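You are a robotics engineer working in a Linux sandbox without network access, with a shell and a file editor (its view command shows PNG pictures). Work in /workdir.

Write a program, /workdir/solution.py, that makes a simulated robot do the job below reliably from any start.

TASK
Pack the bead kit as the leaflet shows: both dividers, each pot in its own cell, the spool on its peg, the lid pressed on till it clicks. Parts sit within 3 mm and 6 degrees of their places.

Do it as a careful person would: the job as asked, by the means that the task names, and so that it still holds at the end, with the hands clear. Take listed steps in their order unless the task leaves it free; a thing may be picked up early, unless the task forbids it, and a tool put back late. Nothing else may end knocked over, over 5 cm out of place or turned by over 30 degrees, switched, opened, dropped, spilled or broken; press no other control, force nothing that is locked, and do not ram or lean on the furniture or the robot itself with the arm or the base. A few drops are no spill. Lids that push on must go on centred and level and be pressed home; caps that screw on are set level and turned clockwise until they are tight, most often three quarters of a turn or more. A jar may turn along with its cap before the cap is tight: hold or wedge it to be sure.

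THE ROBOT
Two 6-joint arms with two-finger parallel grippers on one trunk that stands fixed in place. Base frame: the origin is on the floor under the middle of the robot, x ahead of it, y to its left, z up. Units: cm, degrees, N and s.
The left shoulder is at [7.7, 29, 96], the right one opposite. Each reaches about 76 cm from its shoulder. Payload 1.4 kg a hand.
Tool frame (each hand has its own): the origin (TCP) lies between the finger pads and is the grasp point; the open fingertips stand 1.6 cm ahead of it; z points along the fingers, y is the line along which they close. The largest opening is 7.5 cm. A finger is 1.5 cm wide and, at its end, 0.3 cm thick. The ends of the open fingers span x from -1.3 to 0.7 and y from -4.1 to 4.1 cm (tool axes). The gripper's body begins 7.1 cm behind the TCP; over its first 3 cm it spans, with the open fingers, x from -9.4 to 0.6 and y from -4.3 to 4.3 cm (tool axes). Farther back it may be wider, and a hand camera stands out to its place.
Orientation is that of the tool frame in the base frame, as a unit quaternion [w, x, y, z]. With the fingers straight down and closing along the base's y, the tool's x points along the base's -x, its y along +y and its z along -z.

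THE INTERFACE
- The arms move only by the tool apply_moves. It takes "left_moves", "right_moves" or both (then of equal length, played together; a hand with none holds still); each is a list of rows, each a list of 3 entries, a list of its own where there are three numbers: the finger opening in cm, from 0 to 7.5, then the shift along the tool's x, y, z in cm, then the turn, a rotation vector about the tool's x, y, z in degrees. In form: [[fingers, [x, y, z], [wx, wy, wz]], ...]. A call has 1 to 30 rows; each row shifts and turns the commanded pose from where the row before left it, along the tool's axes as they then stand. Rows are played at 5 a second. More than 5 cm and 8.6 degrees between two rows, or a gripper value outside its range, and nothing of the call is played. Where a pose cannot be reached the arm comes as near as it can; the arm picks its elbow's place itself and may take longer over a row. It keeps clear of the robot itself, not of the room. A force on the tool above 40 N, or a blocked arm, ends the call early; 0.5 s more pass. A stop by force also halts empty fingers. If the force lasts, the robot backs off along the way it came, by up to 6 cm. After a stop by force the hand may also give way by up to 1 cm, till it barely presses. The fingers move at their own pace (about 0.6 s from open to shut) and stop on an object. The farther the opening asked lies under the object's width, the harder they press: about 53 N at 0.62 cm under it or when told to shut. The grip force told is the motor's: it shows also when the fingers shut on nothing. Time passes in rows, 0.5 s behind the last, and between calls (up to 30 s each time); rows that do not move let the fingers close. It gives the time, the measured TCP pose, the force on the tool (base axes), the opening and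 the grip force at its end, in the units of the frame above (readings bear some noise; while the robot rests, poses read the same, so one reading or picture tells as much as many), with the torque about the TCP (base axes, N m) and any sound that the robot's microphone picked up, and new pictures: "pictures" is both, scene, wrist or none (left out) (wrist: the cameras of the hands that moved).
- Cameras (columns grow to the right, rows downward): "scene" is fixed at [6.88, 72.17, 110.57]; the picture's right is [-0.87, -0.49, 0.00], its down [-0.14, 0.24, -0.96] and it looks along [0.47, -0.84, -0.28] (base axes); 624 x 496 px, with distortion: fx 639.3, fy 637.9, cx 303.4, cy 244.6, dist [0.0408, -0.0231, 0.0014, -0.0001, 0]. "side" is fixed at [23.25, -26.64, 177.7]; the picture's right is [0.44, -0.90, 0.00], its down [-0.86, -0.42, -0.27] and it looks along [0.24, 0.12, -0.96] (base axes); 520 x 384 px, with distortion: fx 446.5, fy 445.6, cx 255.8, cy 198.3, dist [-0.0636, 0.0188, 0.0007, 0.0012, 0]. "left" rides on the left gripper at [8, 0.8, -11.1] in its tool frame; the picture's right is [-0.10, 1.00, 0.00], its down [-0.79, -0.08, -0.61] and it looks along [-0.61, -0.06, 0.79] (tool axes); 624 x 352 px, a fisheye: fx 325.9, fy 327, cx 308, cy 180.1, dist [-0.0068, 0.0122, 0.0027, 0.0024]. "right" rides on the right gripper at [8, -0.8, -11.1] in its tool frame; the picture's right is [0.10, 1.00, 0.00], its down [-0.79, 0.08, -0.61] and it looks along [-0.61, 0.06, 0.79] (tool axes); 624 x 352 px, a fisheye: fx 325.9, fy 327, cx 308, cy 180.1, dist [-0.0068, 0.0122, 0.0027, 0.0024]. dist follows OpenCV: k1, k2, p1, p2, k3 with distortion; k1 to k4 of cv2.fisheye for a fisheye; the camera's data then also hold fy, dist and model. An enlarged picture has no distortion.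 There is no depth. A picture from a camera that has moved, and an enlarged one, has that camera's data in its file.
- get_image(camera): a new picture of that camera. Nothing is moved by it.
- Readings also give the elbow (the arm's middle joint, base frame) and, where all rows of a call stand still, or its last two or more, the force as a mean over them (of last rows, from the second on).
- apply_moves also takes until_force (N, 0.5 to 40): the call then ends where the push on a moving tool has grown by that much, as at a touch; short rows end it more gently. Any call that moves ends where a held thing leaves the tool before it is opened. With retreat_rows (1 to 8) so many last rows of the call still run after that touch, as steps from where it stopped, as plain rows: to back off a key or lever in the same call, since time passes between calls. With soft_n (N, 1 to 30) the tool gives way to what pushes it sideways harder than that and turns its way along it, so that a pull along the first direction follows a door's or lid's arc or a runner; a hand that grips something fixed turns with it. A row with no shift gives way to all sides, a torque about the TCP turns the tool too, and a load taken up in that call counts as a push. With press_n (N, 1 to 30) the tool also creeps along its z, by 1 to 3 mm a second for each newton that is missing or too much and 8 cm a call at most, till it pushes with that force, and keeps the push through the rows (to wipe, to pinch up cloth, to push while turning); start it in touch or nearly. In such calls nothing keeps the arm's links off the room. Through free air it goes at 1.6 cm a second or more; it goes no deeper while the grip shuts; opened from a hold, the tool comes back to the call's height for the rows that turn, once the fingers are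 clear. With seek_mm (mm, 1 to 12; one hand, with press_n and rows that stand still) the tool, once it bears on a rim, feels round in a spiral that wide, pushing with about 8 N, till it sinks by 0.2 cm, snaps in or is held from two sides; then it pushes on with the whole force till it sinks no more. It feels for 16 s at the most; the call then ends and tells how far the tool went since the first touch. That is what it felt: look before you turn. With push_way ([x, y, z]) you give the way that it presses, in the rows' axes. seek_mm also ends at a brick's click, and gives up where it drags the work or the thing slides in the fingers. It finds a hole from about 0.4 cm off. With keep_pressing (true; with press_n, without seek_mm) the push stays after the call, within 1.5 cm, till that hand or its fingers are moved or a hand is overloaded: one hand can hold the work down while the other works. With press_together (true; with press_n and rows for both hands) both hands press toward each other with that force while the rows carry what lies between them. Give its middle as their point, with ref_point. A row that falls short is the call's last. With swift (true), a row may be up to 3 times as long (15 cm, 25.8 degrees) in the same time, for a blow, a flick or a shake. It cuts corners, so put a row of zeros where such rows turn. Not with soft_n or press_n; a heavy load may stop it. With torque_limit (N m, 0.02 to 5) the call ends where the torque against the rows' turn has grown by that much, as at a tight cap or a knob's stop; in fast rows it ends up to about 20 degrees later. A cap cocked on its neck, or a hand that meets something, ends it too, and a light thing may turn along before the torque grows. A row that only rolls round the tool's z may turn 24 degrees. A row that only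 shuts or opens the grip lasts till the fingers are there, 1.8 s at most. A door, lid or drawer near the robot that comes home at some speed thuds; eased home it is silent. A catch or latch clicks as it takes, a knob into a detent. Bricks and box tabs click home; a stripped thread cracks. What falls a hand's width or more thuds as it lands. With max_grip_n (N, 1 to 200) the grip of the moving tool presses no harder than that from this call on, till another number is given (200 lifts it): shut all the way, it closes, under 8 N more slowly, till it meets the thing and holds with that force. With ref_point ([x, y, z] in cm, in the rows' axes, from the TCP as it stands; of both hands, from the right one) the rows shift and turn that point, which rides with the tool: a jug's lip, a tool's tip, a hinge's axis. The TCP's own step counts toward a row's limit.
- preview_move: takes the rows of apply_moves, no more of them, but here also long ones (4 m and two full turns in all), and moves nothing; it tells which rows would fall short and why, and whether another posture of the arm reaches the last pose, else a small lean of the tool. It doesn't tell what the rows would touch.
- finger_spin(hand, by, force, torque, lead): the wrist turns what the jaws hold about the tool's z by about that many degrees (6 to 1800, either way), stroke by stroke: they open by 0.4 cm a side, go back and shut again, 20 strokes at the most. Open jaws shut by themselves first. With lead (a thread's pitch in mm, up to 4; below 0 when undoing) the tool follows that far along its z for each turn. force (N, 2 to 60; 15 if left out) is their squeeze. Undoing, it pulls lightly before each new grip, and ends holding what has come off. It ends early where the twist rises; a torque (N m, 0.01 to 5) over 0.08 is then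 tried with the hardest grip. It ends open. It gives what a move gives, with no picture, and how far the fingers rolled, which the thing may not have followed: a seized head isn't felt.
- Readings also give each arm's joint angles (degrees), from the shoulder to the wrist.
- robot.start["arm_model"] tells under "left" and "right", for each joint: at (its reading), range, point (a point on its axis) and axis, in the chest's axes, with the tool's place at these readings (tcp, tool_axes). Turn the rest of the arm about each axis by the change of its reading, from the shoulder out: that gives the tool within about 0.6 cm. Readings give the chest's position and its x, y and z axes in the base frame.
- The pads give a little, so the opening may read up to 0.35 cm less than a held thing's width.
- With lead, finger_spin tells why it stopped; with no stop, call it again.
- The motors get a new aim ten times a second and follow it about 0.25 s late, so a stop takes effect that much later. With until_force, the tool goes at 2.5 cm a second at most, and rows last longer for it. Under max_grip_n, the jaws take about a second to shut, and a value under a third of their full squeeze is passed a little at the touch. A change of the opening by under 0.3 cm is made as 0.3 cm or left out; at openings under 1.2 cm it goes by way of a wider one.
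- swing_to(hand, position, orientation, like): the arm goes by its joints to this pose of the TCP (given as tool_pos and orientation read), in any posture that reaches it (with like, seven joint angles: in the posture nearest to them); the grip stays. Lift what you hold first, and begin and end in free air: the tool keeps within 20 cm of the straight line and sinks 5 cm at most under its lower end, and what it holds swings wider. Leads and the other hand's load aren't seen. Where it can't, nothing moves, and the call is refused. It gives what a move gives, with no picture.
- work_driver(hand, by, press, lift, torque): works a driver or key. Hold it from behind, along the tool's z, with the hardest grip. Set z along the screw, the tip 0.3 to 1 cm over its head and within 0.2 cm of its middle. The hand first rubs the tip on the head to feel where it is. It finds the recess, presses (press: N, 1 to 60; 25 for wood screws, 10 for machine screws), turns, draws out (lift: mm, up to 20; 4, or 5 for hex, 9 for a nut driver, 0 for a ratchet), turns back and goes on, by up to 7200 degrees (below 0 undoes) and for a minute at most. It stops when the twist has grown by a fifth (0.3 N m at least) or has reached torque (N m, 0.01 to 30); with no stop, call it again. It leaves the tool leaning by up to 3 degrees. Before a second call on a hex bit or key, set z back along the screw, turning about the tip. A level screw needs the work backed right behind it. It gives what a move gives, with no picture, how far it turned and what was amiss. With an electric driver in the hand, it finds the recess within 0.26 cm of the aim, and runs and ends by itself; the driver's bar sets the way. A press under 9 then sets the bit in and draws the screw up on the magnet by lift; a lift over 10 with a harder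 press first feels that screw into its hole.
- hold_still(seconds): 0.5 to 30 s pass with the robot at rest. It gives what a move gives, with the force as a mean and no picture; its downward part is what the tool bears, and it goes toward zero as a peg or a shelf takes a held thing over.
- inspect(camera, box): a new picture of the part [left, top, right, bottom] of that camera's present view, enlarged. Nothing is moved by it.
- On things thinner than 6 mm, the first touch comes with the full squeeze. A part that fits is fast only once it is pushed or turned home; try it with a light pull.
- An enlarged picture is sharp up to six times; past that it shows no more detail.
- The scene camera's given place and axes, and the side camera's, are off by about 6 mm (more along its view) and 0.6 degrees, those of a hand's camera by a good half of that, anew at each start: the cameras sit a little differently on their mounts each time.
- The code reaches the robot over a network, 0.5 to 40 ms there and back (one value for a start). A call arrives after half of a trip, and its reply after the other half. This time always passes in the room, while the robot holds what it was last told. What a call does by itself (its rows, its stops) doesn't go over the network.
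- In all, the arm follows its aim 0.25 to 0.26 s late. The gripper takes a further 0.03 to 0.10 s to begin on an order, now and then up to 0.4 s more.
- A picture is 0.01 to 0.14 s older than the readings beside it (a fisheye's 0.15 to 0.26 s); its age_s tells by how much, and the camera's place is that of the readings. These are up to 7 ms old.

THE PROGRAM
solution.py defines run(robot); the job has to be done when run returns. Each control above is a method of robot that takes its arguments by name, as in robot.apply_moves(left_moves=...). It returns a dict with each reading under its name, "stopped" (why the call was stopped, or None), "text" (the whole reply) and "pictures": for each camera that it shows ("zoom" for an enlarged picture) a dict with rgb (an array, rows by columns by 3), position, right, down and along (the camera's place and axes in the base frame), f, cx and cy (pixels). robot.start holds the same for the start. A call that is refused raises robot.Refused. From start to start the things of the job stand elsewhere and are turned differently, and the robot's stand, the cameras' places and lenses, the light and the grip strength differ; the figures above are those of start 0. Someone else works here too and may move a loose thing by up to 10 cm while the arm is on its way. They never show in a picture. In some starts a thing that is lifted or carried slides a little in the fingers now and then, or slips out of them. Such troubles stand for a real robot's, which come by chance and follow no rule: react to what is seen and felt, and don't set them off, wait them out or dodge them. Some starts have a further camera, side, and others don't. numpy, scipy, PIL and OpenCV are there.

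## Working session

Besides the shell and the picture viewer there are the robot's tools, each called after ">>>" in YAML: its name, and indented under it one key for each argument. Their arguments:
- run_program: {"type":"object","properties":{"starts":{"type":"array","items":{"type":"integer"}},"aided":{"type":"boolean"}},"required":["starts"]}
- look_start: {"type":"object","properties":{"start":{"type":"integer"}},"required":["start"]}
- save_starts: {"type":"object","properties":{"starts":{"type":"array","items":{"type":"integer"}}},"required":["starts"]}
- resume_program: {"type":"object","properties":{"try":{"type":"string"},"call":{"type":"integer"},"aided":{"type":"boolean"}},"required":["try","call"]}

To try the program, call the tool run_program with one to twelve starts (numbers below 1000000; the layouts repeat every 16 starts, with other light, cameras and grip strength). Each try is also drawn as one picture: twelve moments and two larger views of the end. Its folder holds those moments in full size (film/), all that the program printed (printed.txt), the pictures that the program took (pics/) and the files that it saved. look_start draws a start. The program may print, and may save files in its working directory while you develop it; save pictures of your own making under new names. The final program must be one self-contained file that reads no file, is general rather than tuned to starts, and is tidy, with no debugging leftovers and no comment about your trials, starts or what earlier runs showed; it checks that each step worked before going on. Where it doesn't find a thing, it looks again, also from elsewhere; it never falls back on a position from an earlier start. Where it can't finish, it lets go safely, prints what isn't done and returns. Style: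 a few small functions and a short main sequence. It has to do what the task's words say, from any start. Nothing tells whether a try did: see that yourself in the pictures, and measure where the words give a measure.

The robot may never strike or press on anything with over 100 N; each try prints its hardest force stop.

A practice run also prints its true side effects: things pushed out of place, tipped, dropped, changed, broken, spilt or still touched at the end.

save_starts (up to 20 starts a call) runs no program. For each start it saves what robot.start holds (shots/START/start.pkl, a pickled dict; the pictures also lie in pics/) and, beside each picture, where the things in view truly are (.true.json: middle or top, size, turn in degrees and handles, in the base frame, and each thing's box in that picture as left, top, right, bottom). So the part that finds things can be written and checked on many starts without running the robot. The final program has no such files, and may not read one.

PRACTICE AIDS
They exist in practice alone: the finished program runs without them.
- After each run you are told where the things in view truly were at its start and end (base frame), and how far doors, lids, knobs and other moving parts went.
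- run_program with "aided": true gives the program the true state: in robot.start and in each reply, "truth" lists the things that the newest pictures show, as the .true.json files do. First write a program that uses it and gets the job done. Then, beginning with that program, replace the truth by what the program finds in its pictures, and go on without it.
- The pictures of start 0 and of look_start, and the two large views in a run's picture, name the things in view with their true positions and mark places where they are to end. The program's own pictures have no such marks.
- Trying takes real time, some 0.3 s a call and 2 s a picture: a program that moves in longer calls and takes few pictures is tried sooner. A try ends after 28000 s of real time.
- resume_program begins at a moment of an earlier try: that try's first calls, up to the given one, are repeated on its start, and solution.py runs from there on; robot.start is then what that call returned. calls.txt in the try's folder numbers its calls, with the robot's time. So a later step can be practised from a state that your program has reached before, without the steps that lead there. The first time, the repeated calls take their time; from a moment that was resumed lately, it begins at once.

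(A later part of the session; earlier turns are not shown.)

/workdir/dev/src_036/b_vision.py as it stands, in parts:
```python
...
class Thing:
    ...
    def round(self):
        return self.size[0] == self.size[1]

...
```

View /workdir/runs/040_start3011/film.png

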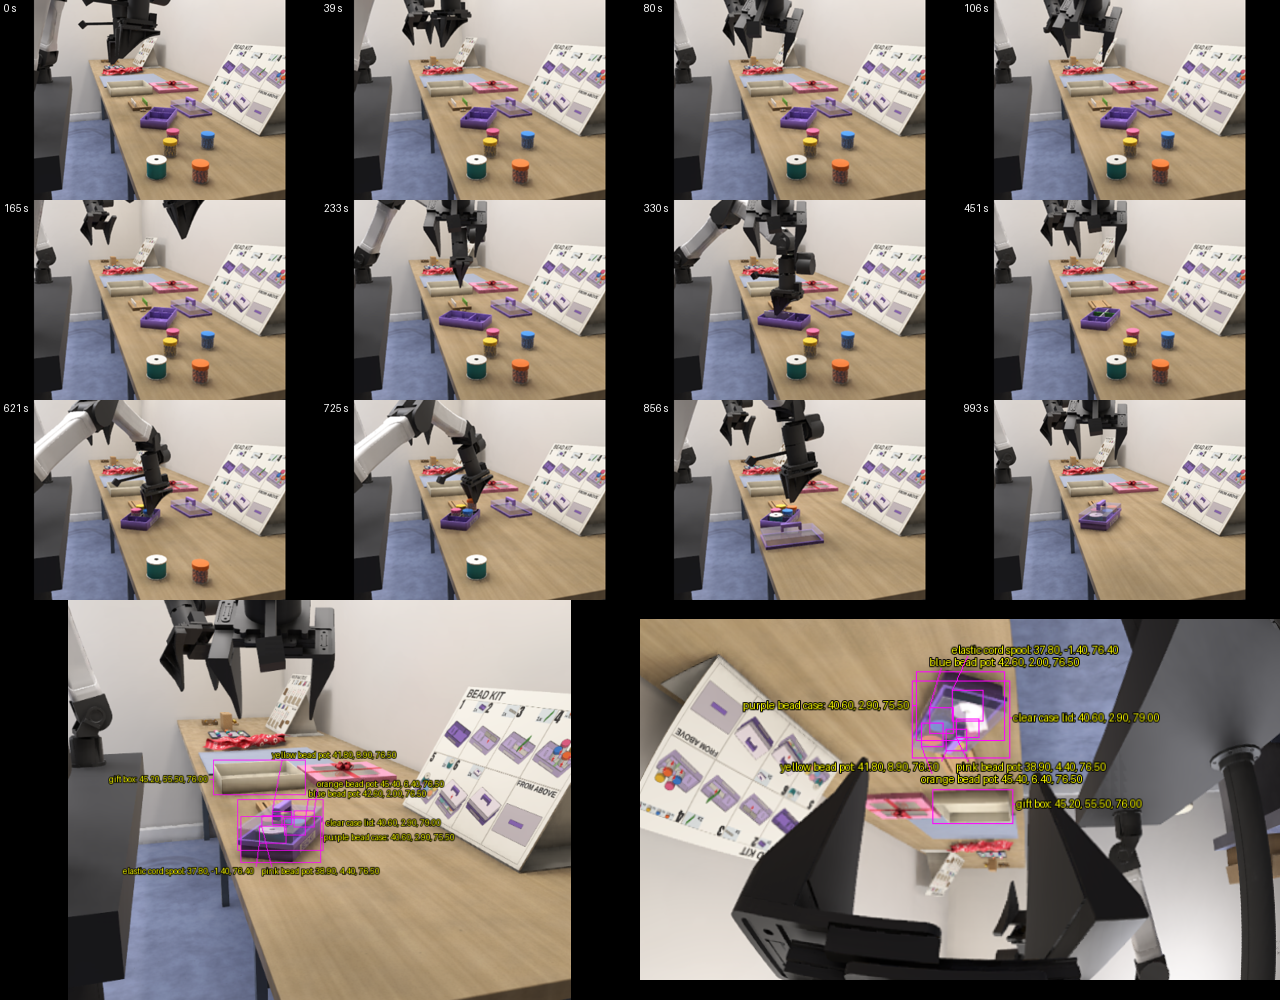

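```bash
cd /workdir && cat > dev/chk.py <<'E'
# rows: start; case x y z yaw; long; short; pink; yellow; blue; orange; spool (x y z); lid x y z yaw
import sys,numpy as np
S={'pink':(.43,2.22),'yell':(5.57,2.22),'blue':(.43,-2.22),'oran':(5.57,-2.22),'spool':(-5.15,0)}
w=lambda a,p:(a+p/2)%p-p/2
for l in open(sys.argv[1]):
    if not l.strip(): continue
    st,*P=[np.array(p.replace(',',' ').split(),float) for p in l.split(';')]
    c,lo,sh,*R,lid=P
    yaw=c[3]+np.mean([0,w(lo[3]-c[3],90),w(sh[3]-c[3],90),w(lid[3]-c[3],90)])
    a=np.radians(yaw);M=np.array([[np.cos(a),np.sin(a)],[-np.sin(a),np.cos(a)]])
    e=lambda p,s,z:np.r_[M@(p[:2]-c[:2])-s,p[2]-z]*10
    E={'long':e(lo,(3,0),75.6),'short':e(sh,(3,0),75.6),**{n:e(p,s,76.4 if n=='spool' else 76.5) for (n,s),p in zip(S.items(),R)},'lid':e(lid,(0,0),79.0)}
    ang=[w(lo[3]-c[3],180),w(sh[3]-c[3]-90,180),w(lid[3]-c[3],180)]
    print(int(st[0]),' '.join('%s %.1f'%(n,np.linalg.norm(v)) for n,v in E.items()),'| max %.1f mm, %d deg'%(max(map(np.linalg.norm,E.values())),max(map(abs,ang))), '' if len(sys.argv)<3 else ' '.join(str(E[n][:2].round(1)) for n in S))
E
cat > dev/e040.txt <<'E'
3000; 40.4 2.7 75.5 56; 42.1 5.3 75.6 56; 42.1 5.2 75.6 146; 38.7 4.3 76.5; 41.8 8.6 76.5; 42.4 1.7 76.5; 45.5 6.1 76.5; 37.5 -1.5 76.4; 40.4 2.7 79.0 -124
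3001; 40.3 1.9 75.5 55; 42.0 4.4 75.6 55; 42.0 4.3 75.6 145; 38.7 3.5 76.5; 41.6 7.8 76.5; 42.4 1.0 76.5; 45.3 5.1 76.5; 37.3 -2.2 76.4; 40.3 1.9 79.0 55
3002; 40.7 1.2 75.5 53; 42.5 3.6 75.6 -127; 42.5 3.6 75.6 -37; 39.2 2.8 76.5; 42.3 6.9 76.5; 42.7 0.1 76.5; 45.9 4.3 76.5; 37.6 -2.9 76.4; 40.7 1.2 79.0 53
3003; 38.6 0.3 75.5 -137; 36.4 -1.7 75.6 43; 36.4 -1.8 75.6 -47; 39.8 -1.7 76.5; 36.1 -5.2 76.5; 36.7 1.6 76.5; 32.9 -1.9 76.5; 42.3 3.8 76.4; 38.6 0.3 79.0 43
3004; 40.4 -2.7 75.5 50; 42.4 -0.4 75.6 -130; 42.4 -0.4 75.6 -40; 38.9 -1.0 76.5; 42.2 2.9 76.5; 42.3 -3.9 76.5; 45.8 0.0 76.5; 37.2 -6.7 76.4; 40.4 -2.7 79.0 50
3005; 36.8 -1.2 75.5 -140; 34.6 -3.1 75.6 40; 34.6 -3.1 75.6 -50; 38.0 -3.1 76.5; 34.1 -6.3 76.5; 35.1 0.4 76.5; 31.2 -3.1 76.5; 40.8 2.2 76.4; 36.8 -1.2 79.0 -140
3006; 44.2 2.4 75.5 58; 45.8 5.0 75.6 -121; 45.7 4.9 75.6 -32; 42.5 3.9 76.5; 45.2 8.3 76.5; 46.3 1.4 76.5; 48.9 5.9 76.5; 41.5 -2.0 76.4; 44.2 2.4 79.0 59
3007; 43.9 1.6 75.5 58; 45.5 4.2 75.6 -121; 45.4 4.2 75.6 148; 42.2 3.1 76.5; 44.8 7.4 76.5; 46.0 0.7 76.5; 48.7 5.1 76.5; 41.2 -2.8 76.4; 43.9 1.6 79.0 58
3008; 39.8 -2.7 75.5 51; 41.7 -0.4 75.6 -129; 41.7 -0.4 75.6 -39; 38.4 -0.9 76.5; 41.5 3.1 76.5; 41.7 -3.7 76.5; 45.1 0.4 76.5; 36.6 -6.6 76.4; 39.8 -2.7 79.0 -129
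3009; 36.3 -4.3 75.5 46; 38.3 -2.1 75.6 -134; 38.3 -2.1 75.6 -44; 34.9 -2.4 76.5; 38.5 1.3 76.5; 38.1 -5.5 76.5; 41.8 -1.8 76.5; 32.7 -8.1 76.4; 36.3 -4.3 79.0 46
3010; 40.1 1.9 75.5 56; 41.8 4.3 75.6 -124; 41.8 4.3 75.6 -34; 38.4 3.4 76.5; 41.4 7.8 76.5; 42.1 0.9 76.5; 45.1 5.3 76.5; 37.2 -2.4 76.4; 40.1 1.9 79.0 -124
3011; 40.6 2.9 75.5 57; 42.2 5.5 75.6 -123; 42.2 5.5 75.6 -33; 38.9 4.4 76.5; 41.8 8.9 76.5; 42.6 2.0 76.5; 45.4 6.4 76.5; 37.8 -1.4 76.4; 40.6 2.9 79.0 57
E
python3 dev/chk.py dev/e040.txt; python3 dev/chk.py dev/e040.txt v | cut -d'|' -f2
```

```text
3000 long 1.2 short 0.3 pink 1.0 yell 1.3 blue 1.4 oran 1.5 spool 0.7 lid 0.0 | max 1.5 mm, 0 deg 
3001 long 0.5 short 0.6 pink 0.4 yell 1.0 blue 0.4 oran 0.9 spool 1.3 lid 0.0 | max 1.3 mm, 0 deg 
3002 long 0.1 short 0.1 pink 0.8 yell 0.9 blue 1.1 oran 0.8 spool 0.1 lid 0.0 | max 1.1 mm, 0 deg 
3003 long 0.5 short 0.5 pink 0.8 yell 1.0 blue 0.8 oran 1.2 spool 0.7 lid 0.0 | max 1.2 mm, 0 deg 
3004 long 0.7 short 0.7 pink 0.9 yell 1.2 blue 1.3 oran 1.8 spool 1.2 lid 0.0 | max 1.8 mm, 0 deg 
3005 long 1.0 short 1.0 pink 1.3 yell 2.3 blue 1.8 oran 1.0 spool 1.1 lid 0.0 | max 2.3 mm, 0 deg 
3006 long 0.5 short 0.9 pink 0.4 yell 0.2 blue 2.1 oran 1.4 spool 0.1 lid 0.0 | max 2.1 mm, 1 deg 
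3007 long 0.5 short 0.9 pink 0.5 yell 1.8 blue 1.0 oran 0.7 spool 0.2 lid 0.0 | max 1.8 mm, 1 deg 
3008 long 0.3 short 0.3 pink 0.9 yell 1.1 blue 1.1 oran 1.8 spool 1.1 lid 0.0 | max 1.8 mm, 0 deg 
3009 long 0.9 short 0.9 pink 1.1 yell 0.9 blue 1.0 oran 0.5 spool 1.0 lid 0.0 | max 1.1 mm, 0 deg 
3010 long 0.9 short 0.9 pink 1.4 yell 0.5 blue 1.4 oran 0.5 spool 0.4 lid 0.0 | max 1.4 mm, 0 deg 
3011 long 0.9 short 0.9 pink 1.0 yell 1.2 blue 1.1 oran 1.0 spool 0.2 lid 0.0 | max 1.2 mm, 0 deg 
 max 1.5 mm, 0 deg [-0.5  0.8] [ 1.  -0.8] [-1.4  0. ] [ 1.  -1.1] [0.5 0.6]
 max 1.3 mm, 0 deg [-0.4  0.1] [0.1 1. ] [ 0.4 -0.2] [-0.8 -0.4] [0.7 1.1]
 max 1.1 mm, 0 deg [-0.5 -0.6] [-0.5 -0.7] [-1.  -0.4] [ 0.4 -0.7] [0.1 0.1]
 max 1.2 mm, 0 deg [0.6 0.6] [0.1 1. ] [ 0.7 -0.3] [ 1.  -0.6] [ 0.6 -0.4]
 max 1.8 mm, 0 deg [-0.9  0.2] [-1.2  0. ] [-1.3 -0.1] [-0.3 -1.8] [ 0.3 -1.2]
 max 2.3 mm, 0 deg [-1.3  0.1] [-2.2 -0.5] [-1.6 -1. ] [-0.6  0.8] [-1.  -0.3]
 max 2.1 mm, 1 deg [-0.4  0.1] [-0.2  0.1] [-1.9 -0.9] [-1.3  0.4] [-0.1  0. ]
 max 1.8 mm, 1 deg [-0.5  0.1] [-1.6  0.7] [-0.9 -0.4] [-0.7 -0.2] [-0.1 -0.2]
 max 1.8 mm, 0 deg [0.9 0. ] [0.1 1.1] [-0.1  1.1] [1.7 0.5] [1.1 0.3]
 max 1.1 mm, 0 deg [-0.4  1.1] [-0.1  0.9] [-0.4  0.9] [0.5 0. ] [-0.8 -0.5]
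 max 1.4 mm, 0 deg [-1.4  0.3] [0.5 0. ] [-1.4  0. ] [ 0.4 -0.2] [-0.4 -0. ]
 max 1.2 mm, 0 deg [-1.   0.2] [1.2 0.4] [-1.   0.5] [-0.2  1. ] [0.2 0.1]
```

```bash
cd /workdir && for s in 3001 3002 3008 3011; do echo == $s; grep -n -i "stopped\|left the tool\|reach\|thud\|snap\|click" runs/040_start$s/calls.txt | cut -c1-220 | head -8; done; head -5 runs/040_start3001/calls.txt | cut -c1-250; ls runs/040_start3001/pics | wc -l; ls runs/040_start3001/pics | head
```

```text
== 3001
== 3002
== 3008
== 3011
1 1.0 s apply_moves
2 5.5 s apply_moves
3 6.5 s apply_moves
4 10.4 s apply_moves
5 17.0 s apply_moves
348
000_left.json
000_left.png
000_right.json
000_right.png
000_scene.json
000_scene.png
000_side.json
000_side.png
008_left.json
008_left.png
```

```bash
cd /workdir && grep -H "left the tool" runs/*/printed.txt | cut -c1-150 | head -50; cat dev/sv.py | head -30; cat dev/mont.py
```

```text
runs/011_start0/printed.txt:<run_path>.Trouble: stopped in row 6 (right hand): the held thing left the tool; the commanded pose is now the measured on
runs/021_start33/printed.txt:g: stopped in row 5 (right hand): the held thing left the tool; the commanded pose is now the measured one
runs/022_start43/printed.txt:g: stopped in row 3 (right hand): the held thing left the tool; the commanded pose is now the measured one
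runs/022_start46/printed.txt:g: stopped in row 4 (left hand): the held thing left the tool; the commanded pose is now the measured one
runs/022_start47/printed.txt:g: stopped in row 5 (right hand): the held thing left the tool; the commanded pose is now the measured one
runs/029_start1012/printed.txt:g: stopped in row 11 (left hand): the held thing left the tool; the commanded pose is now the measured one
runs/038_start1108/printed.txt:g: stopped in row 3 (right hand): the held thing left the tool; the commanded pose is now the measured one
runs/038_start1110/printed.txt:g: stopped in row 5 (right hand): the held thing left the tool; the commanded pose is now the measured one
runs/040_start3001/printed.txt:pack: stopped in row 4 (left hand): the held thing left the tool; the commanded pose is now the measured one
runs/040_start3002/printed.txt:pack: stopped in row 4 (left hand): the held thing left the tool; the commanded pose is now the measured one
# sv.py run views... [c] [wN] : montage of views with fits
from lib import *
a=sys.argv[1:];cls='c' in a;w=[int(x[1:]) for x in a if x[0]=='w'] or [400];ims=[]
for x in a:
    if 'start' in x: D=load(x)
    elif x[0].isdigit():
        r=[int(k) for k in x.split('-')]
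        for i in range(r[0],min(r[-1]+1,len(D['views']))):
            ims.append(show(D,i))
            if cls: ims.append(show(D,i,True))
H=max(i.shape[0] for i in ims);ims=[cv2.copyMakeBorder(i,0,H-i.shape[0],0,0,0) for i in ims]
mont('/workdir/dev/a.png',ims,min(len(ims),max(1,1900//w[0])),w[0])
import sys,cv2,numpy as np
def mont(out,files,cols=3,w=None):
    ims=[cv2.imread(f) if isinstance(f,str) else f for f in files]
    if w: ims=[cv2.resize(i,(w,int(i.shape[0]*w/i.shape[1])),interpolation=cv2.INTER_AREA if w<i.shape[1] else cv2.INTER_CUBIC) for i in ims]
    H=max(i.shape[0] for i in ims);W=max(i.shape[1] for i in ims)
    rows=(len(ims)+cols-1)//cols
    o=np.zeros((rows*H,cols*W,3),np.uint8)
    for k,i in enumerate(ims):
        o[k//cols*H:k//cols*H+i.shape[0],k%cols*W:k%cols*W+i.shape[1]]=i
        if isinstance(files[k],str): cv2.putText(o,files[k].split('/')[-1][:-4],(k%cols*W+3,k//cols*H+14),0,0.5,(0,0,255),1)
    cv2.imwrite(out,o)
if __name__=='__main__':
    mont(sys.argv[1],sys.argv[4:],int(sys.argv[2]),int(sys.argv[3]))
```

View /workdir/runs/040_start3001/film.png

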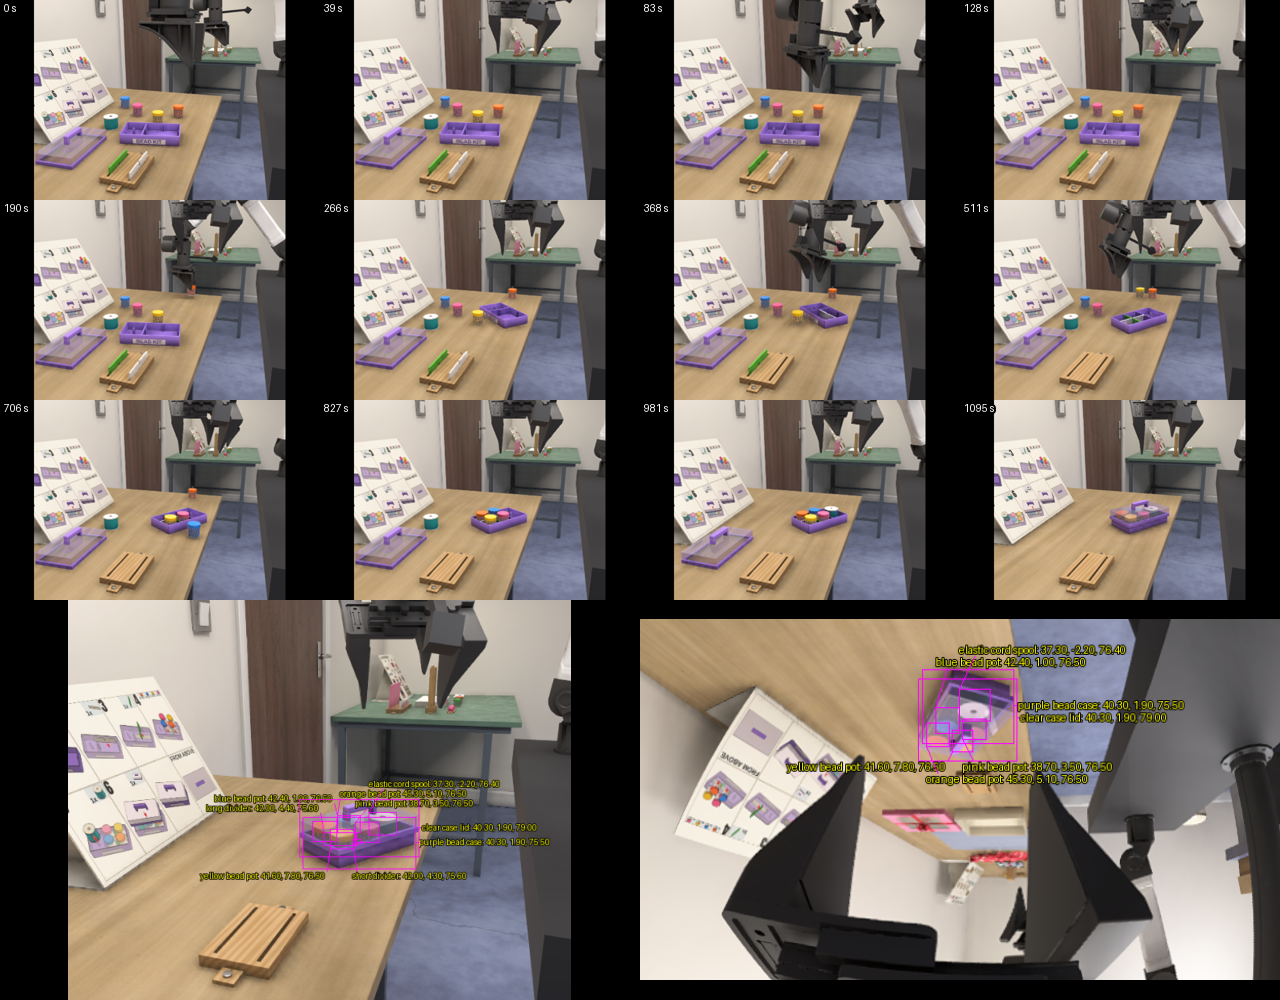

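View /workdir/runs/040_start3002/film.png

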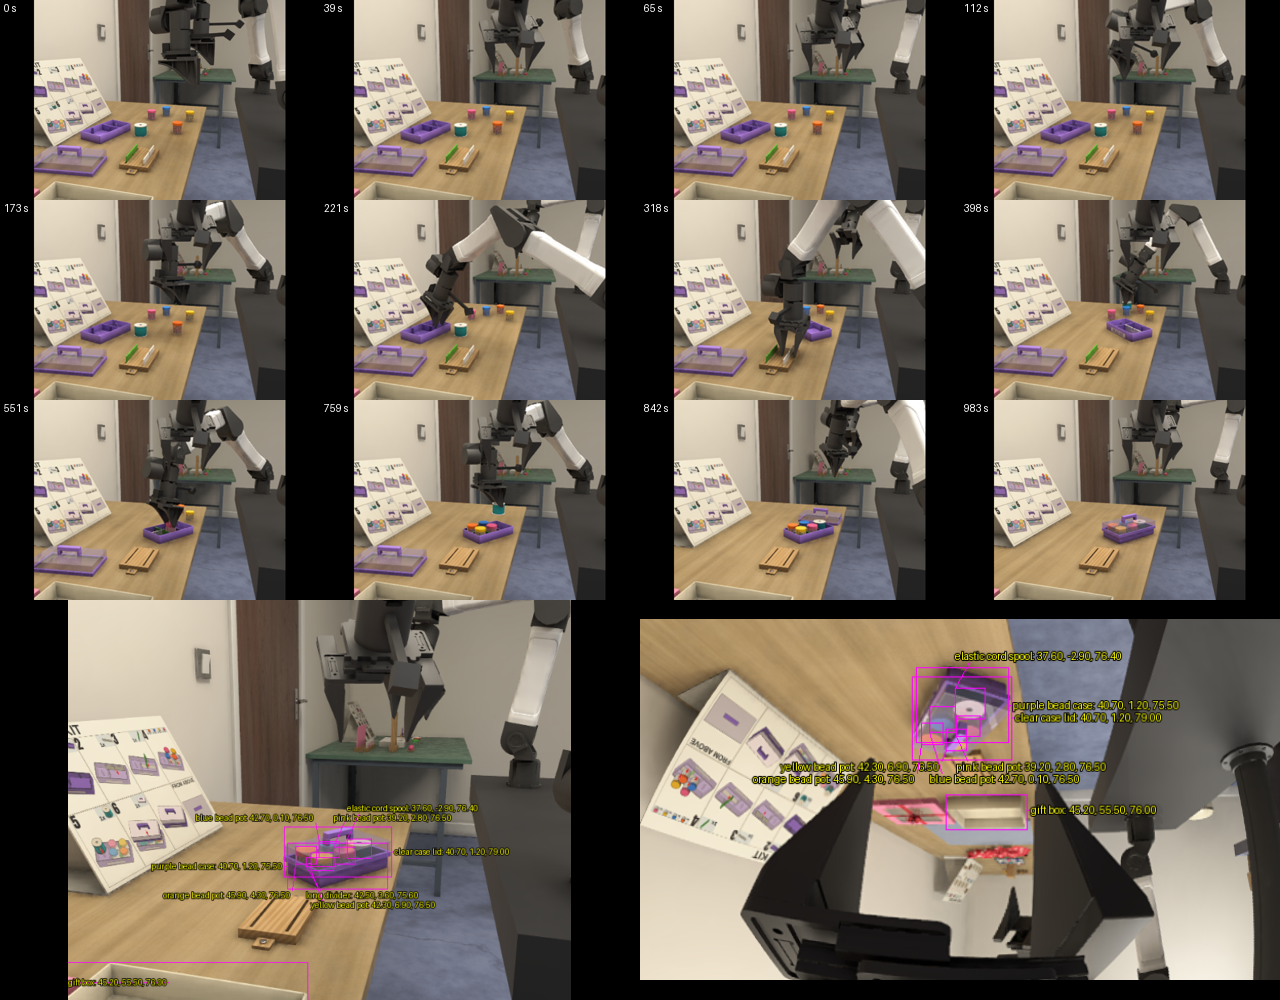

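```bash
cd /workdir && for s in 3001 3002 3008 3011; do echo == $s; grep -v apply_moves runs/040_start$s/calls.txt | grep get_image | awk '{printf "%s(%ss) ",$1,$2}'; echo; done; ls runs/040_start3001/pics/*.png | xargs -n1 basename | tr '\n' ' ' | cut -c1-3000
```

```text
== 3001
6(17.0s) 8(19.9s) 10(22.1s) 13(34.2s) 15(37.0s) 17(39.3s) 21(52.2s) 28(68.5s) 34(83.0s) 38(89.1s) 42(97.4s) 45(101.8s) 50(111.8s) 53(115.3s) 56(120.5s) 60(131.1s) 64(139.5s) 66(142.3s) 68(144.6s) 72(156.5s) 74(159.6s) 76(161.8s) 119(246.6s) 122(251.0s) 125(258.4s) 128(263.9s) 132(272.4s) 136(278.2s) 140(286.7s) 144(297.0s) 542(964.0s) 544(966.9s) 546(969.4s) 550(981.4s) 552(984.2s) 554(986.7s) 
== 3002
7(22.0s) 9(24.9s) 11(27.1s) 14(39.0s) 16(41.8s) 18(44.1s) 22(56.9s) 29(73.1s) 36(89.0s) 39(92.7s) 42(97.8s) 45(104.0s) 50(113.2s) 53(117.4s) 56(122.9s) 60(133.3s) 65(142.6s) 67(145.6s) 69(147.8s) 73(159.9s) 75(162.7s) 77(164.9s) 119(252.5s) 123(258.1s) 127(266.3s) 130(271.7s) 134(280.1s) 138(286.0s) 142(294.3s) 146(304.4s) 519(894.4s) 521(897.2s) 523(899.7s) 527(911.8s) 529(914.6s) 531(917.0s) 
== 3008
6(16.6s) 8(19.4s) 10(21.8s) 13(33.8s) 15(36.7s) 17(38.9s) 21(52.2s) 28(68.4s) 35(84.9s) 38(89.2s) 41(96.4s) 44(102.1s) 48(110.2s) 52(115.5s) 56(123.8s) 60(133.5s) 64(141.8s) 66(144.6s) 68(146.9s) 71(158.1s) 73(160.9s) 75(163.2s) 100(223.4s) 103(227.8s) 106(235.0s) 109(240.6s) 113(248.9s) 117(254.5s) 121(263.0s) 125(272.9s) 498(875.7s) 500(878.5s) 502(881.0s) 505(892.2s) 507(895.1s) 509(897.5s) 517(916.3s) 
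== 3011
6(21.5s) 8(24.4s) 10(26.6s) 13(38.5s) 15(41.4s) 17(43.6s) 21(56.5s) 28(72.6s) 35(88.5s) 38(93.0s) 41(100.1s) 44(105.6s) 49(114.8s) 52(119.2s) 55(126.4s) 59(136.9s) 63(145.3s) 65(148.2s) 67(150.4s) 71(162.3s) 73(165.3s) 75(167.5s) 98(220.0s) 102(225.3s) 106(233.4s) 109(238.6s) 114(248.1s) 118(254.0s) 122(262.2s) 126(272.8s) 533(906.3s) 535(909.1s) 537(911.5s) 541(923.7s) 543(926.8s) 545(929.2s) 
000_left.png 000_right.png 000_scene.png 000_side.png 008_left.png 010_left.png 013_left.png 018_right.png 020_right.png 023_right.png 029_left.png 031_zoom.png 038_right.png 040_zoom.png 046_left.png 047_zoom.png 051_left.png 052_zoom.png 056_left.png 057_zoom.png 059_left.png 060_zoom.png 066_right.png 067_zoom.png 069_right.png 070_zoom.png 073_right.png 074_zoom.png 078_right.png 079_zoom.png 083_left.png 085_left.png 087_left.png 092_right.png 095_right.png 097_right.png 101_zoom.png 127_zoom.png 147_left.png 148_zoom.png 151_left.png 152_zoom.png 154_left.png 155_zoom.png 157_left.png 158_zoom.png 162_right.png 163_zoom.png 166_right.png 167_zoom.png 171_right.png 172_zoom.png 176_right.png 177_zoom.png 182_zoom.png 194_zoom.png 195_zoom.png 200_zoom.png 201_zoom.png 203_zoom.png 204_zoom.png 206_zoom.png 207_zoom.png 209_zoom.png 210_zoom.png 219_zoom.png 220_zoom.png 225_zoom.png 245_zoom.png 269_zoom.png 280_zoom.png 281_zoom.png 285_zoom.png 286_zoom.png 289_zoom.png 290_zoom.png 292_zoom.png 293_zoom.png 295_zoom.png 296_zoom.png 298_zoom.png 299_zoom.png 307_zoom.png 308_zoom.png 313_zoom.png 335_zoom.png 345_zoom.png 346_zoom.png 350_zoom.png 351_zoom.png 353_zoom.png 354_zoom.png 358_zoom.png 359_zoom.png 361_zoom.png 362_zoom.png 364_zoom.png 365_zoom.png 373_zoom.png 374_zoom.png 377_zoom.png 386_zoom.png 387_zoom.png 391_zoom.png 392_zoom.png 394_zoom.png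 395_zoom.png 398_zoom.png 399_zoom.png 401_zoom.png 402_zoom.png 409_zoom.png 410_zoom.png 415_zoom.png 437_zoom.png 446_zoom.png 447_zoom.png 450_zoom.png 451_zoom.png 453_zoom.png 454_zoom.png 458_zoom.png 459_zoom.png 461_zoom.png 462_zoom.png 464_zoom.png 465_zoom.png 467_zoom.png 468_zoom.png 471_zoom.png 472_zoom.png 474_zoom.png 475_zoom.png 482_zoom.png 483_zoom.png 486_zoom.png 496_zoom.png 497_zoom.png 500_zoom.png 501_zoom.png 503_zoom.png 504_zoom.png 509_zoom.png 510_zoom.png 512_zoom.png 513_zoom.png 521_zoom.png 522_zoom.png 526_zoom.png 548_zoom.png 557_zoom.png 558_zoom.png 564_zoom.png 565_zoom.png 567_zoom.png 568_zoom.png 570_zoom.png 571_zoom.png 579_zoom.png 580_zoom.png 583_zoom.png 595_left.png 597_left.png 599_left.png 604_right.png 606_right.png 608_right.png 610_zoom.png 611_zoom.png 615_zoom.png 636_zoom.png 645_zoom.png 648_zoom.png 650_zoom.png 
```

```bash
cd /workdir && P=runs/040_start3001/pics; python3 dev/mont.py dev/a.png 4 400 $P/{580_zoom,583_zoom,595_left,597_left,604_right,610_zoom,615_zoom,636_zoom}.png; for s in 3002 3008 3011; do ls runs/040_start$s/pics/*.png | xargs -n1 basename | tail -32 | tr '\n' ' '; echo; done; sed -n 528,543p runs/040_start3001/calls.txt
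```

```text
478_zoom.png 485_zoom.png 486_zoom.png 489_zoom.png 499_zoom.png 500_zoom.png 503_zoom.png 504_zoom.png 506_zoom.png 507_zoom.png 509_zoom.png 510_zoom.png 517_zoom.png 518_zoom.png 521_zoom.png 540_zoom.png 544_zoom.png 547_zoom.png 549_zoom.png 552_zoom.png 570_left.png 572_left.png 574_left.png 578_right.png 580_right.png 582_right.png 584_zoom.png 585_zoom.png 589_zoom.png 598_zoom.png 602_zoom.png 604_zoom.png 
476_zoom.png 483_zoom.png 484_zoom.png 487_zoom.png 497_zoom.png 498_zoom.png 503_zoom.png 504_zoom.png 507_zoom.png 508_zoom.png 510_zoom.png 511_zoom.png 513_zoom.png 514_zoom.png 521_zoom.png 522_zoom.png 525_zoom.png 550_left.png 552_left.png 554_left.png 557_right.png 559_right.png 561_right.png 563_zoom.png 564_zoom.png 568_zoom.png 569_right.png 573_zoom.png 583_zoom.png 590_zoom.png 595_zoom.png 597_zoom.png 
490_zoom.png 491_zoom.png 493_zoom.png 494_zoom.png 501_zoom.png 502_zoom.png 505_zoom.png 516_zoom.png 517_zoom.png 521_zoom.png 522_zoom.png 524_zoom.png 525_zoom.png 527_zoom.png 528_zoom.png 535_zoom.png 536_zoom.png 541_zoom.png 562_zoom.png 571_zoom.png 586_left.png 588_left.png 590_left.png 594_right.png 596_right.png 598_right.png 600_zoom.png 601_zoom.png 604_zoom.png 614_zoom.png 617_zoom.png 619_zoom.png 
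528 934.9 s apply_moves
529 936.2 s apply_moves
530 936.2 s inspect
531 940.2 s apply_moves
532 942.2 s apply_moves
533 943.3 s apply_moves
534 944.8 s apply_moves
535 946.2 s apply_moves
536 948.1 s apply_moves
537 949.0 s apply_moves
538 955.6 s apply_moves
539 956.7 s apply_moves
540 957.6 s apply_moves
541 964.0 s apply_moves
542 964.0 s get_image
543 966.9 s apply_moves
```

View /workdir/dev/a.png

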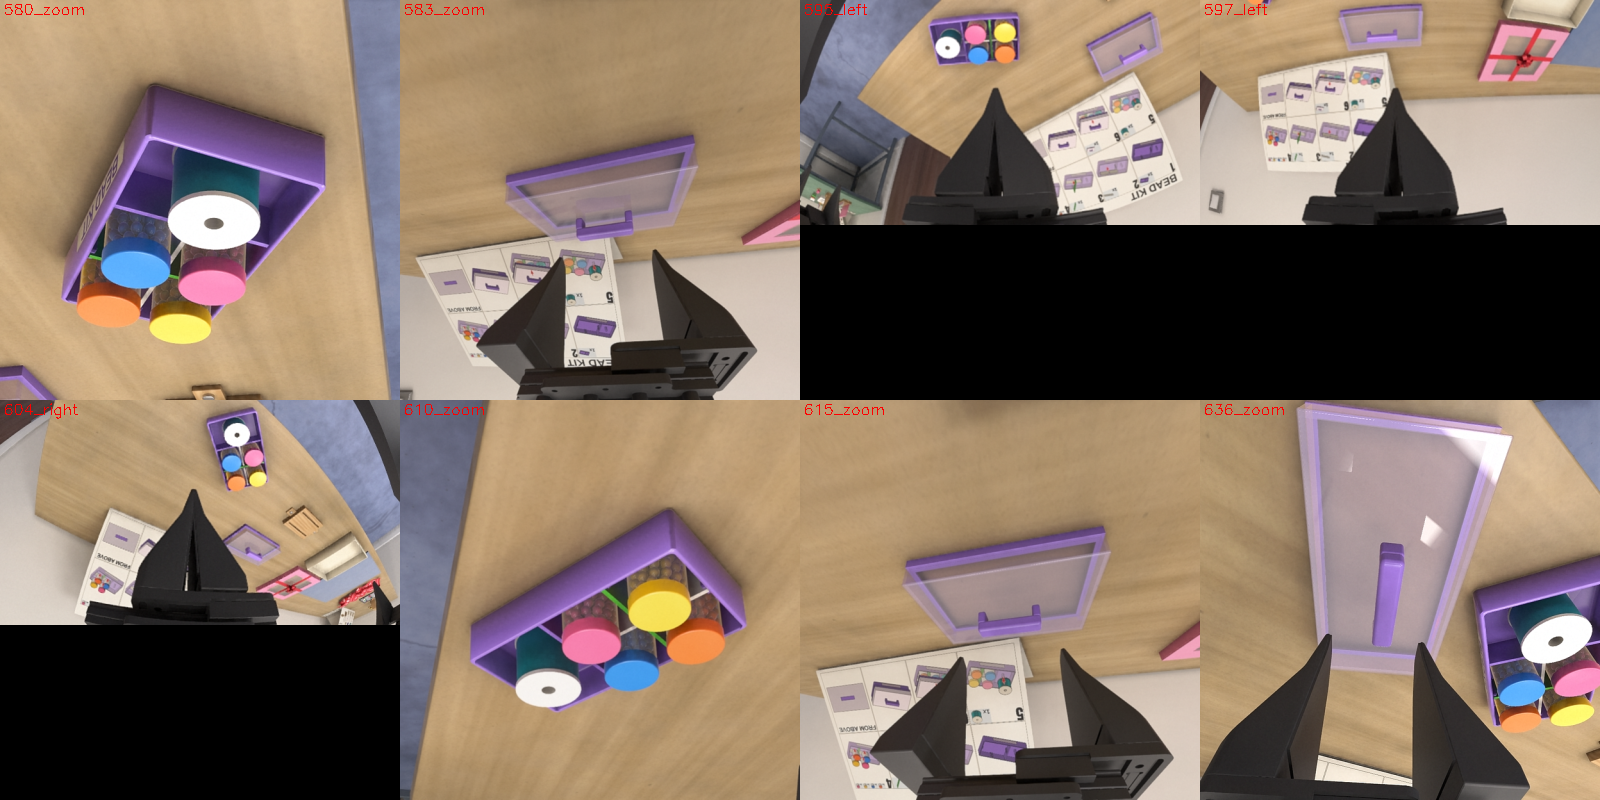

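```bash
cd /workdir && A=runs/040_start3002/pics; B=runs/040_start3008/pics; C=runs/040_start3011/pics; python3 dev/mont.py dev/a.png 5 370 $A/{540_zoom,544_zoom,547_zoom,549_zoom,552_zoom}.png $A/589_zoom.png $B/{525_zoom,568_zoom,573_zoom,583_zoom}.png $C/{541_zoom,562_zoom,571_zoom,604_zoom,614_zoom}.png; sed -n 492,519p runs/040_start3002/calls.txt | tr '\n' ';'; echo; sed -n 474,498p runs/040_start3008/calls.txt | tr '\n' ';'
```

```text
492 840.8 s apply_moves;493 842.1 s apply_moves;494 842.1 s inspect;495 848.8 s apply_moves;496 850.1 s apply_moves;497 850.1 s inspect;498 855.8 s apply_moves;499 855.9 s inspect;500 859.7 s apply_moves;501 860.8 s apply_moves;502 860.8 s inspect;503 864.4 s apply_moves;504 866.3 s apply_moves;505 867.4 s apply_moves;506 868.9 s apply_moves;507 870.0 s apply_moves;508 871.4 s apply_moves;509 872.9 s apply_moves;510 874.6 s apply_moves;511 875.3 s apply_moves;512 876.4 s apply_moves;513 878.1 s apply_moves;514 879.5 s apply_moves;515 880.6 s apply_moves;516 887.1 s apply_moves;517 893.7 s apply_moves;518 894.4 s apply_moves;519 894.4 s get_image;
474 819.7 s apply_moves;475 819.7 s inspect;476 825.9 s apply_moves;477 827.9 s apply_moves;478 829.0 s apply_moves;479 830.5 s apply_moves;480 831.7 s apply_moves;481 833.2 s apply_moves;482 839.8 s apply_moves;483 841.3 s apply_moves;484 842.2 s apply_moves;485 846.6 s apply_moves;486 848.1 s apply_moves;487 850.0 s apply_moves;488 851.8 s apply_moves;489 852.5 s apply_moves;490 853.6 s apply_moves;491 855.4 s apply_moves;492 856.5 s apply_moves;493 857.9 s apply_moves;494 864.4 s apply_moves;495 868.4 s apply_moves;496 869.3 s apply_moves;497 875.6 s apply_moves;498 875.7 s get_image;
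```

View /workdir/dev/a.png

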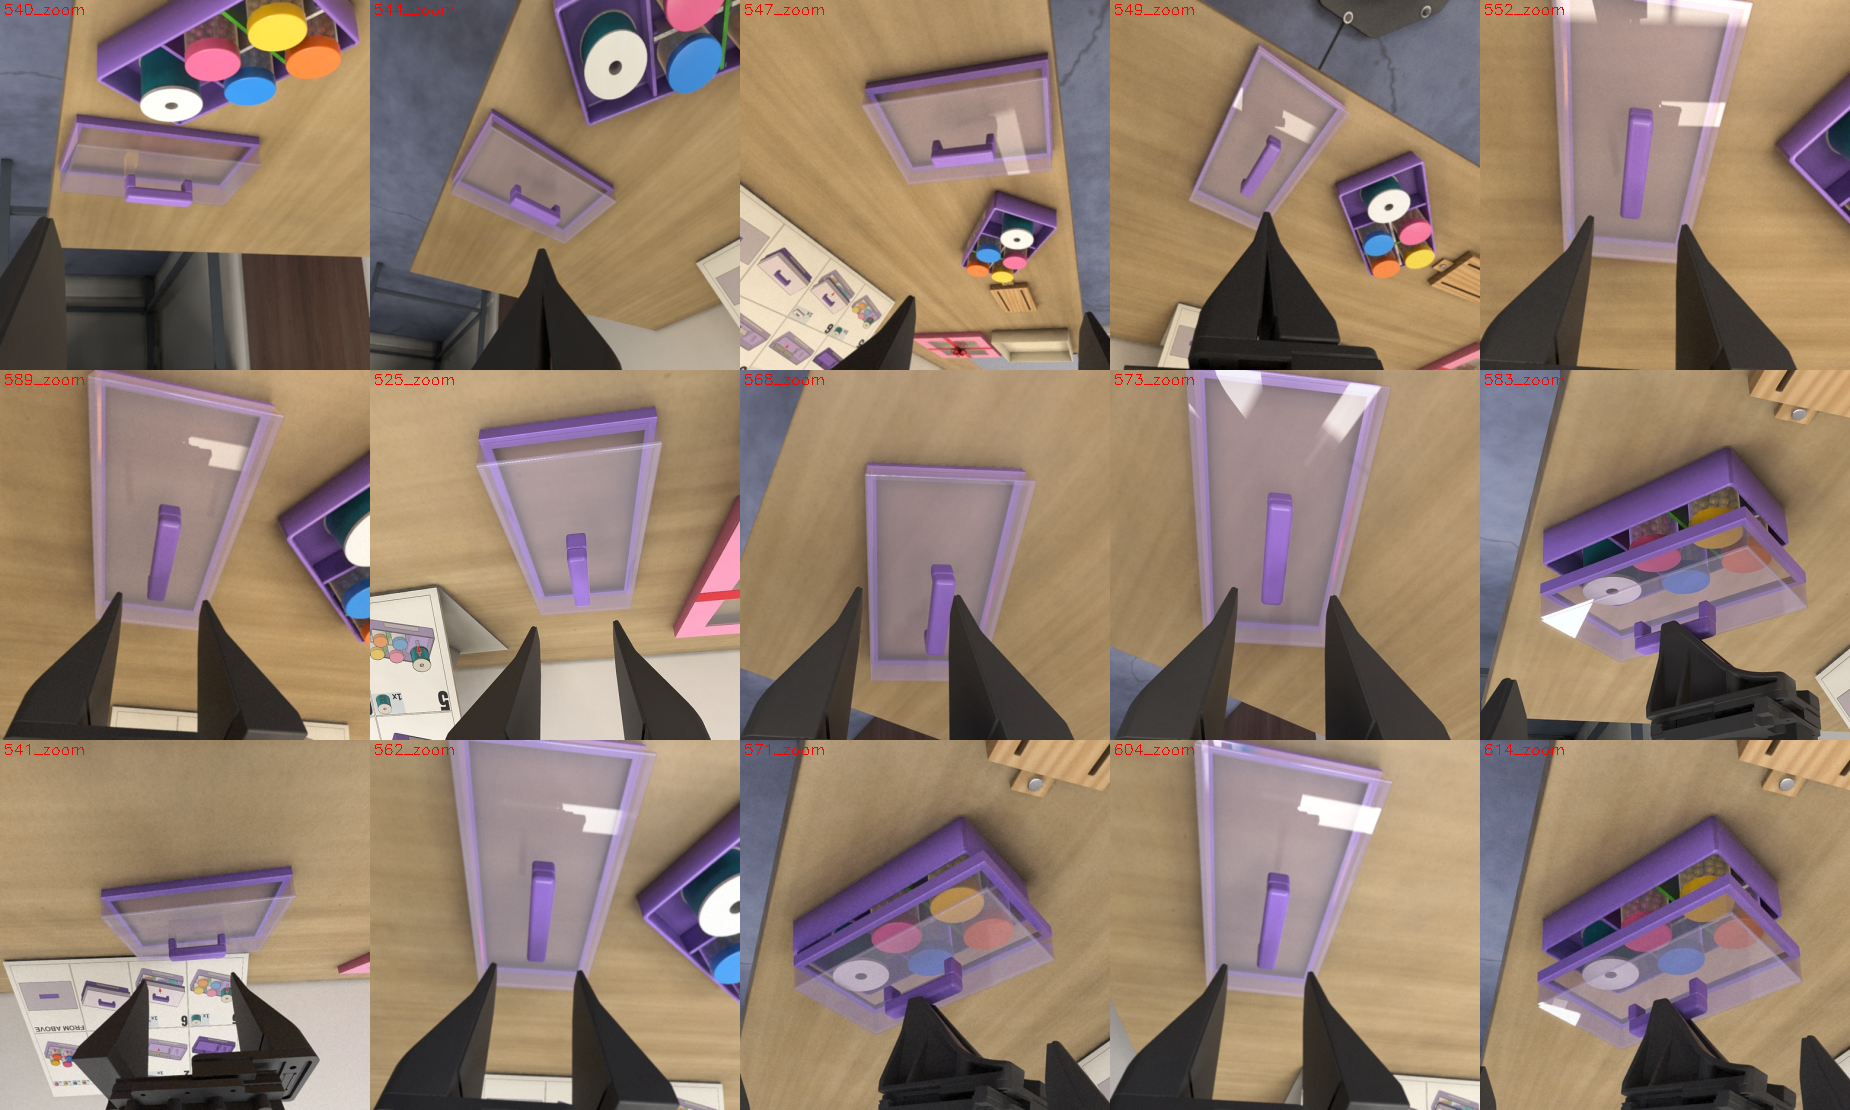

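```bash
cd /workdir && cp -r src dev/src_040 && cp solution.py dev/release_040.py
```

```text
(no output)
```

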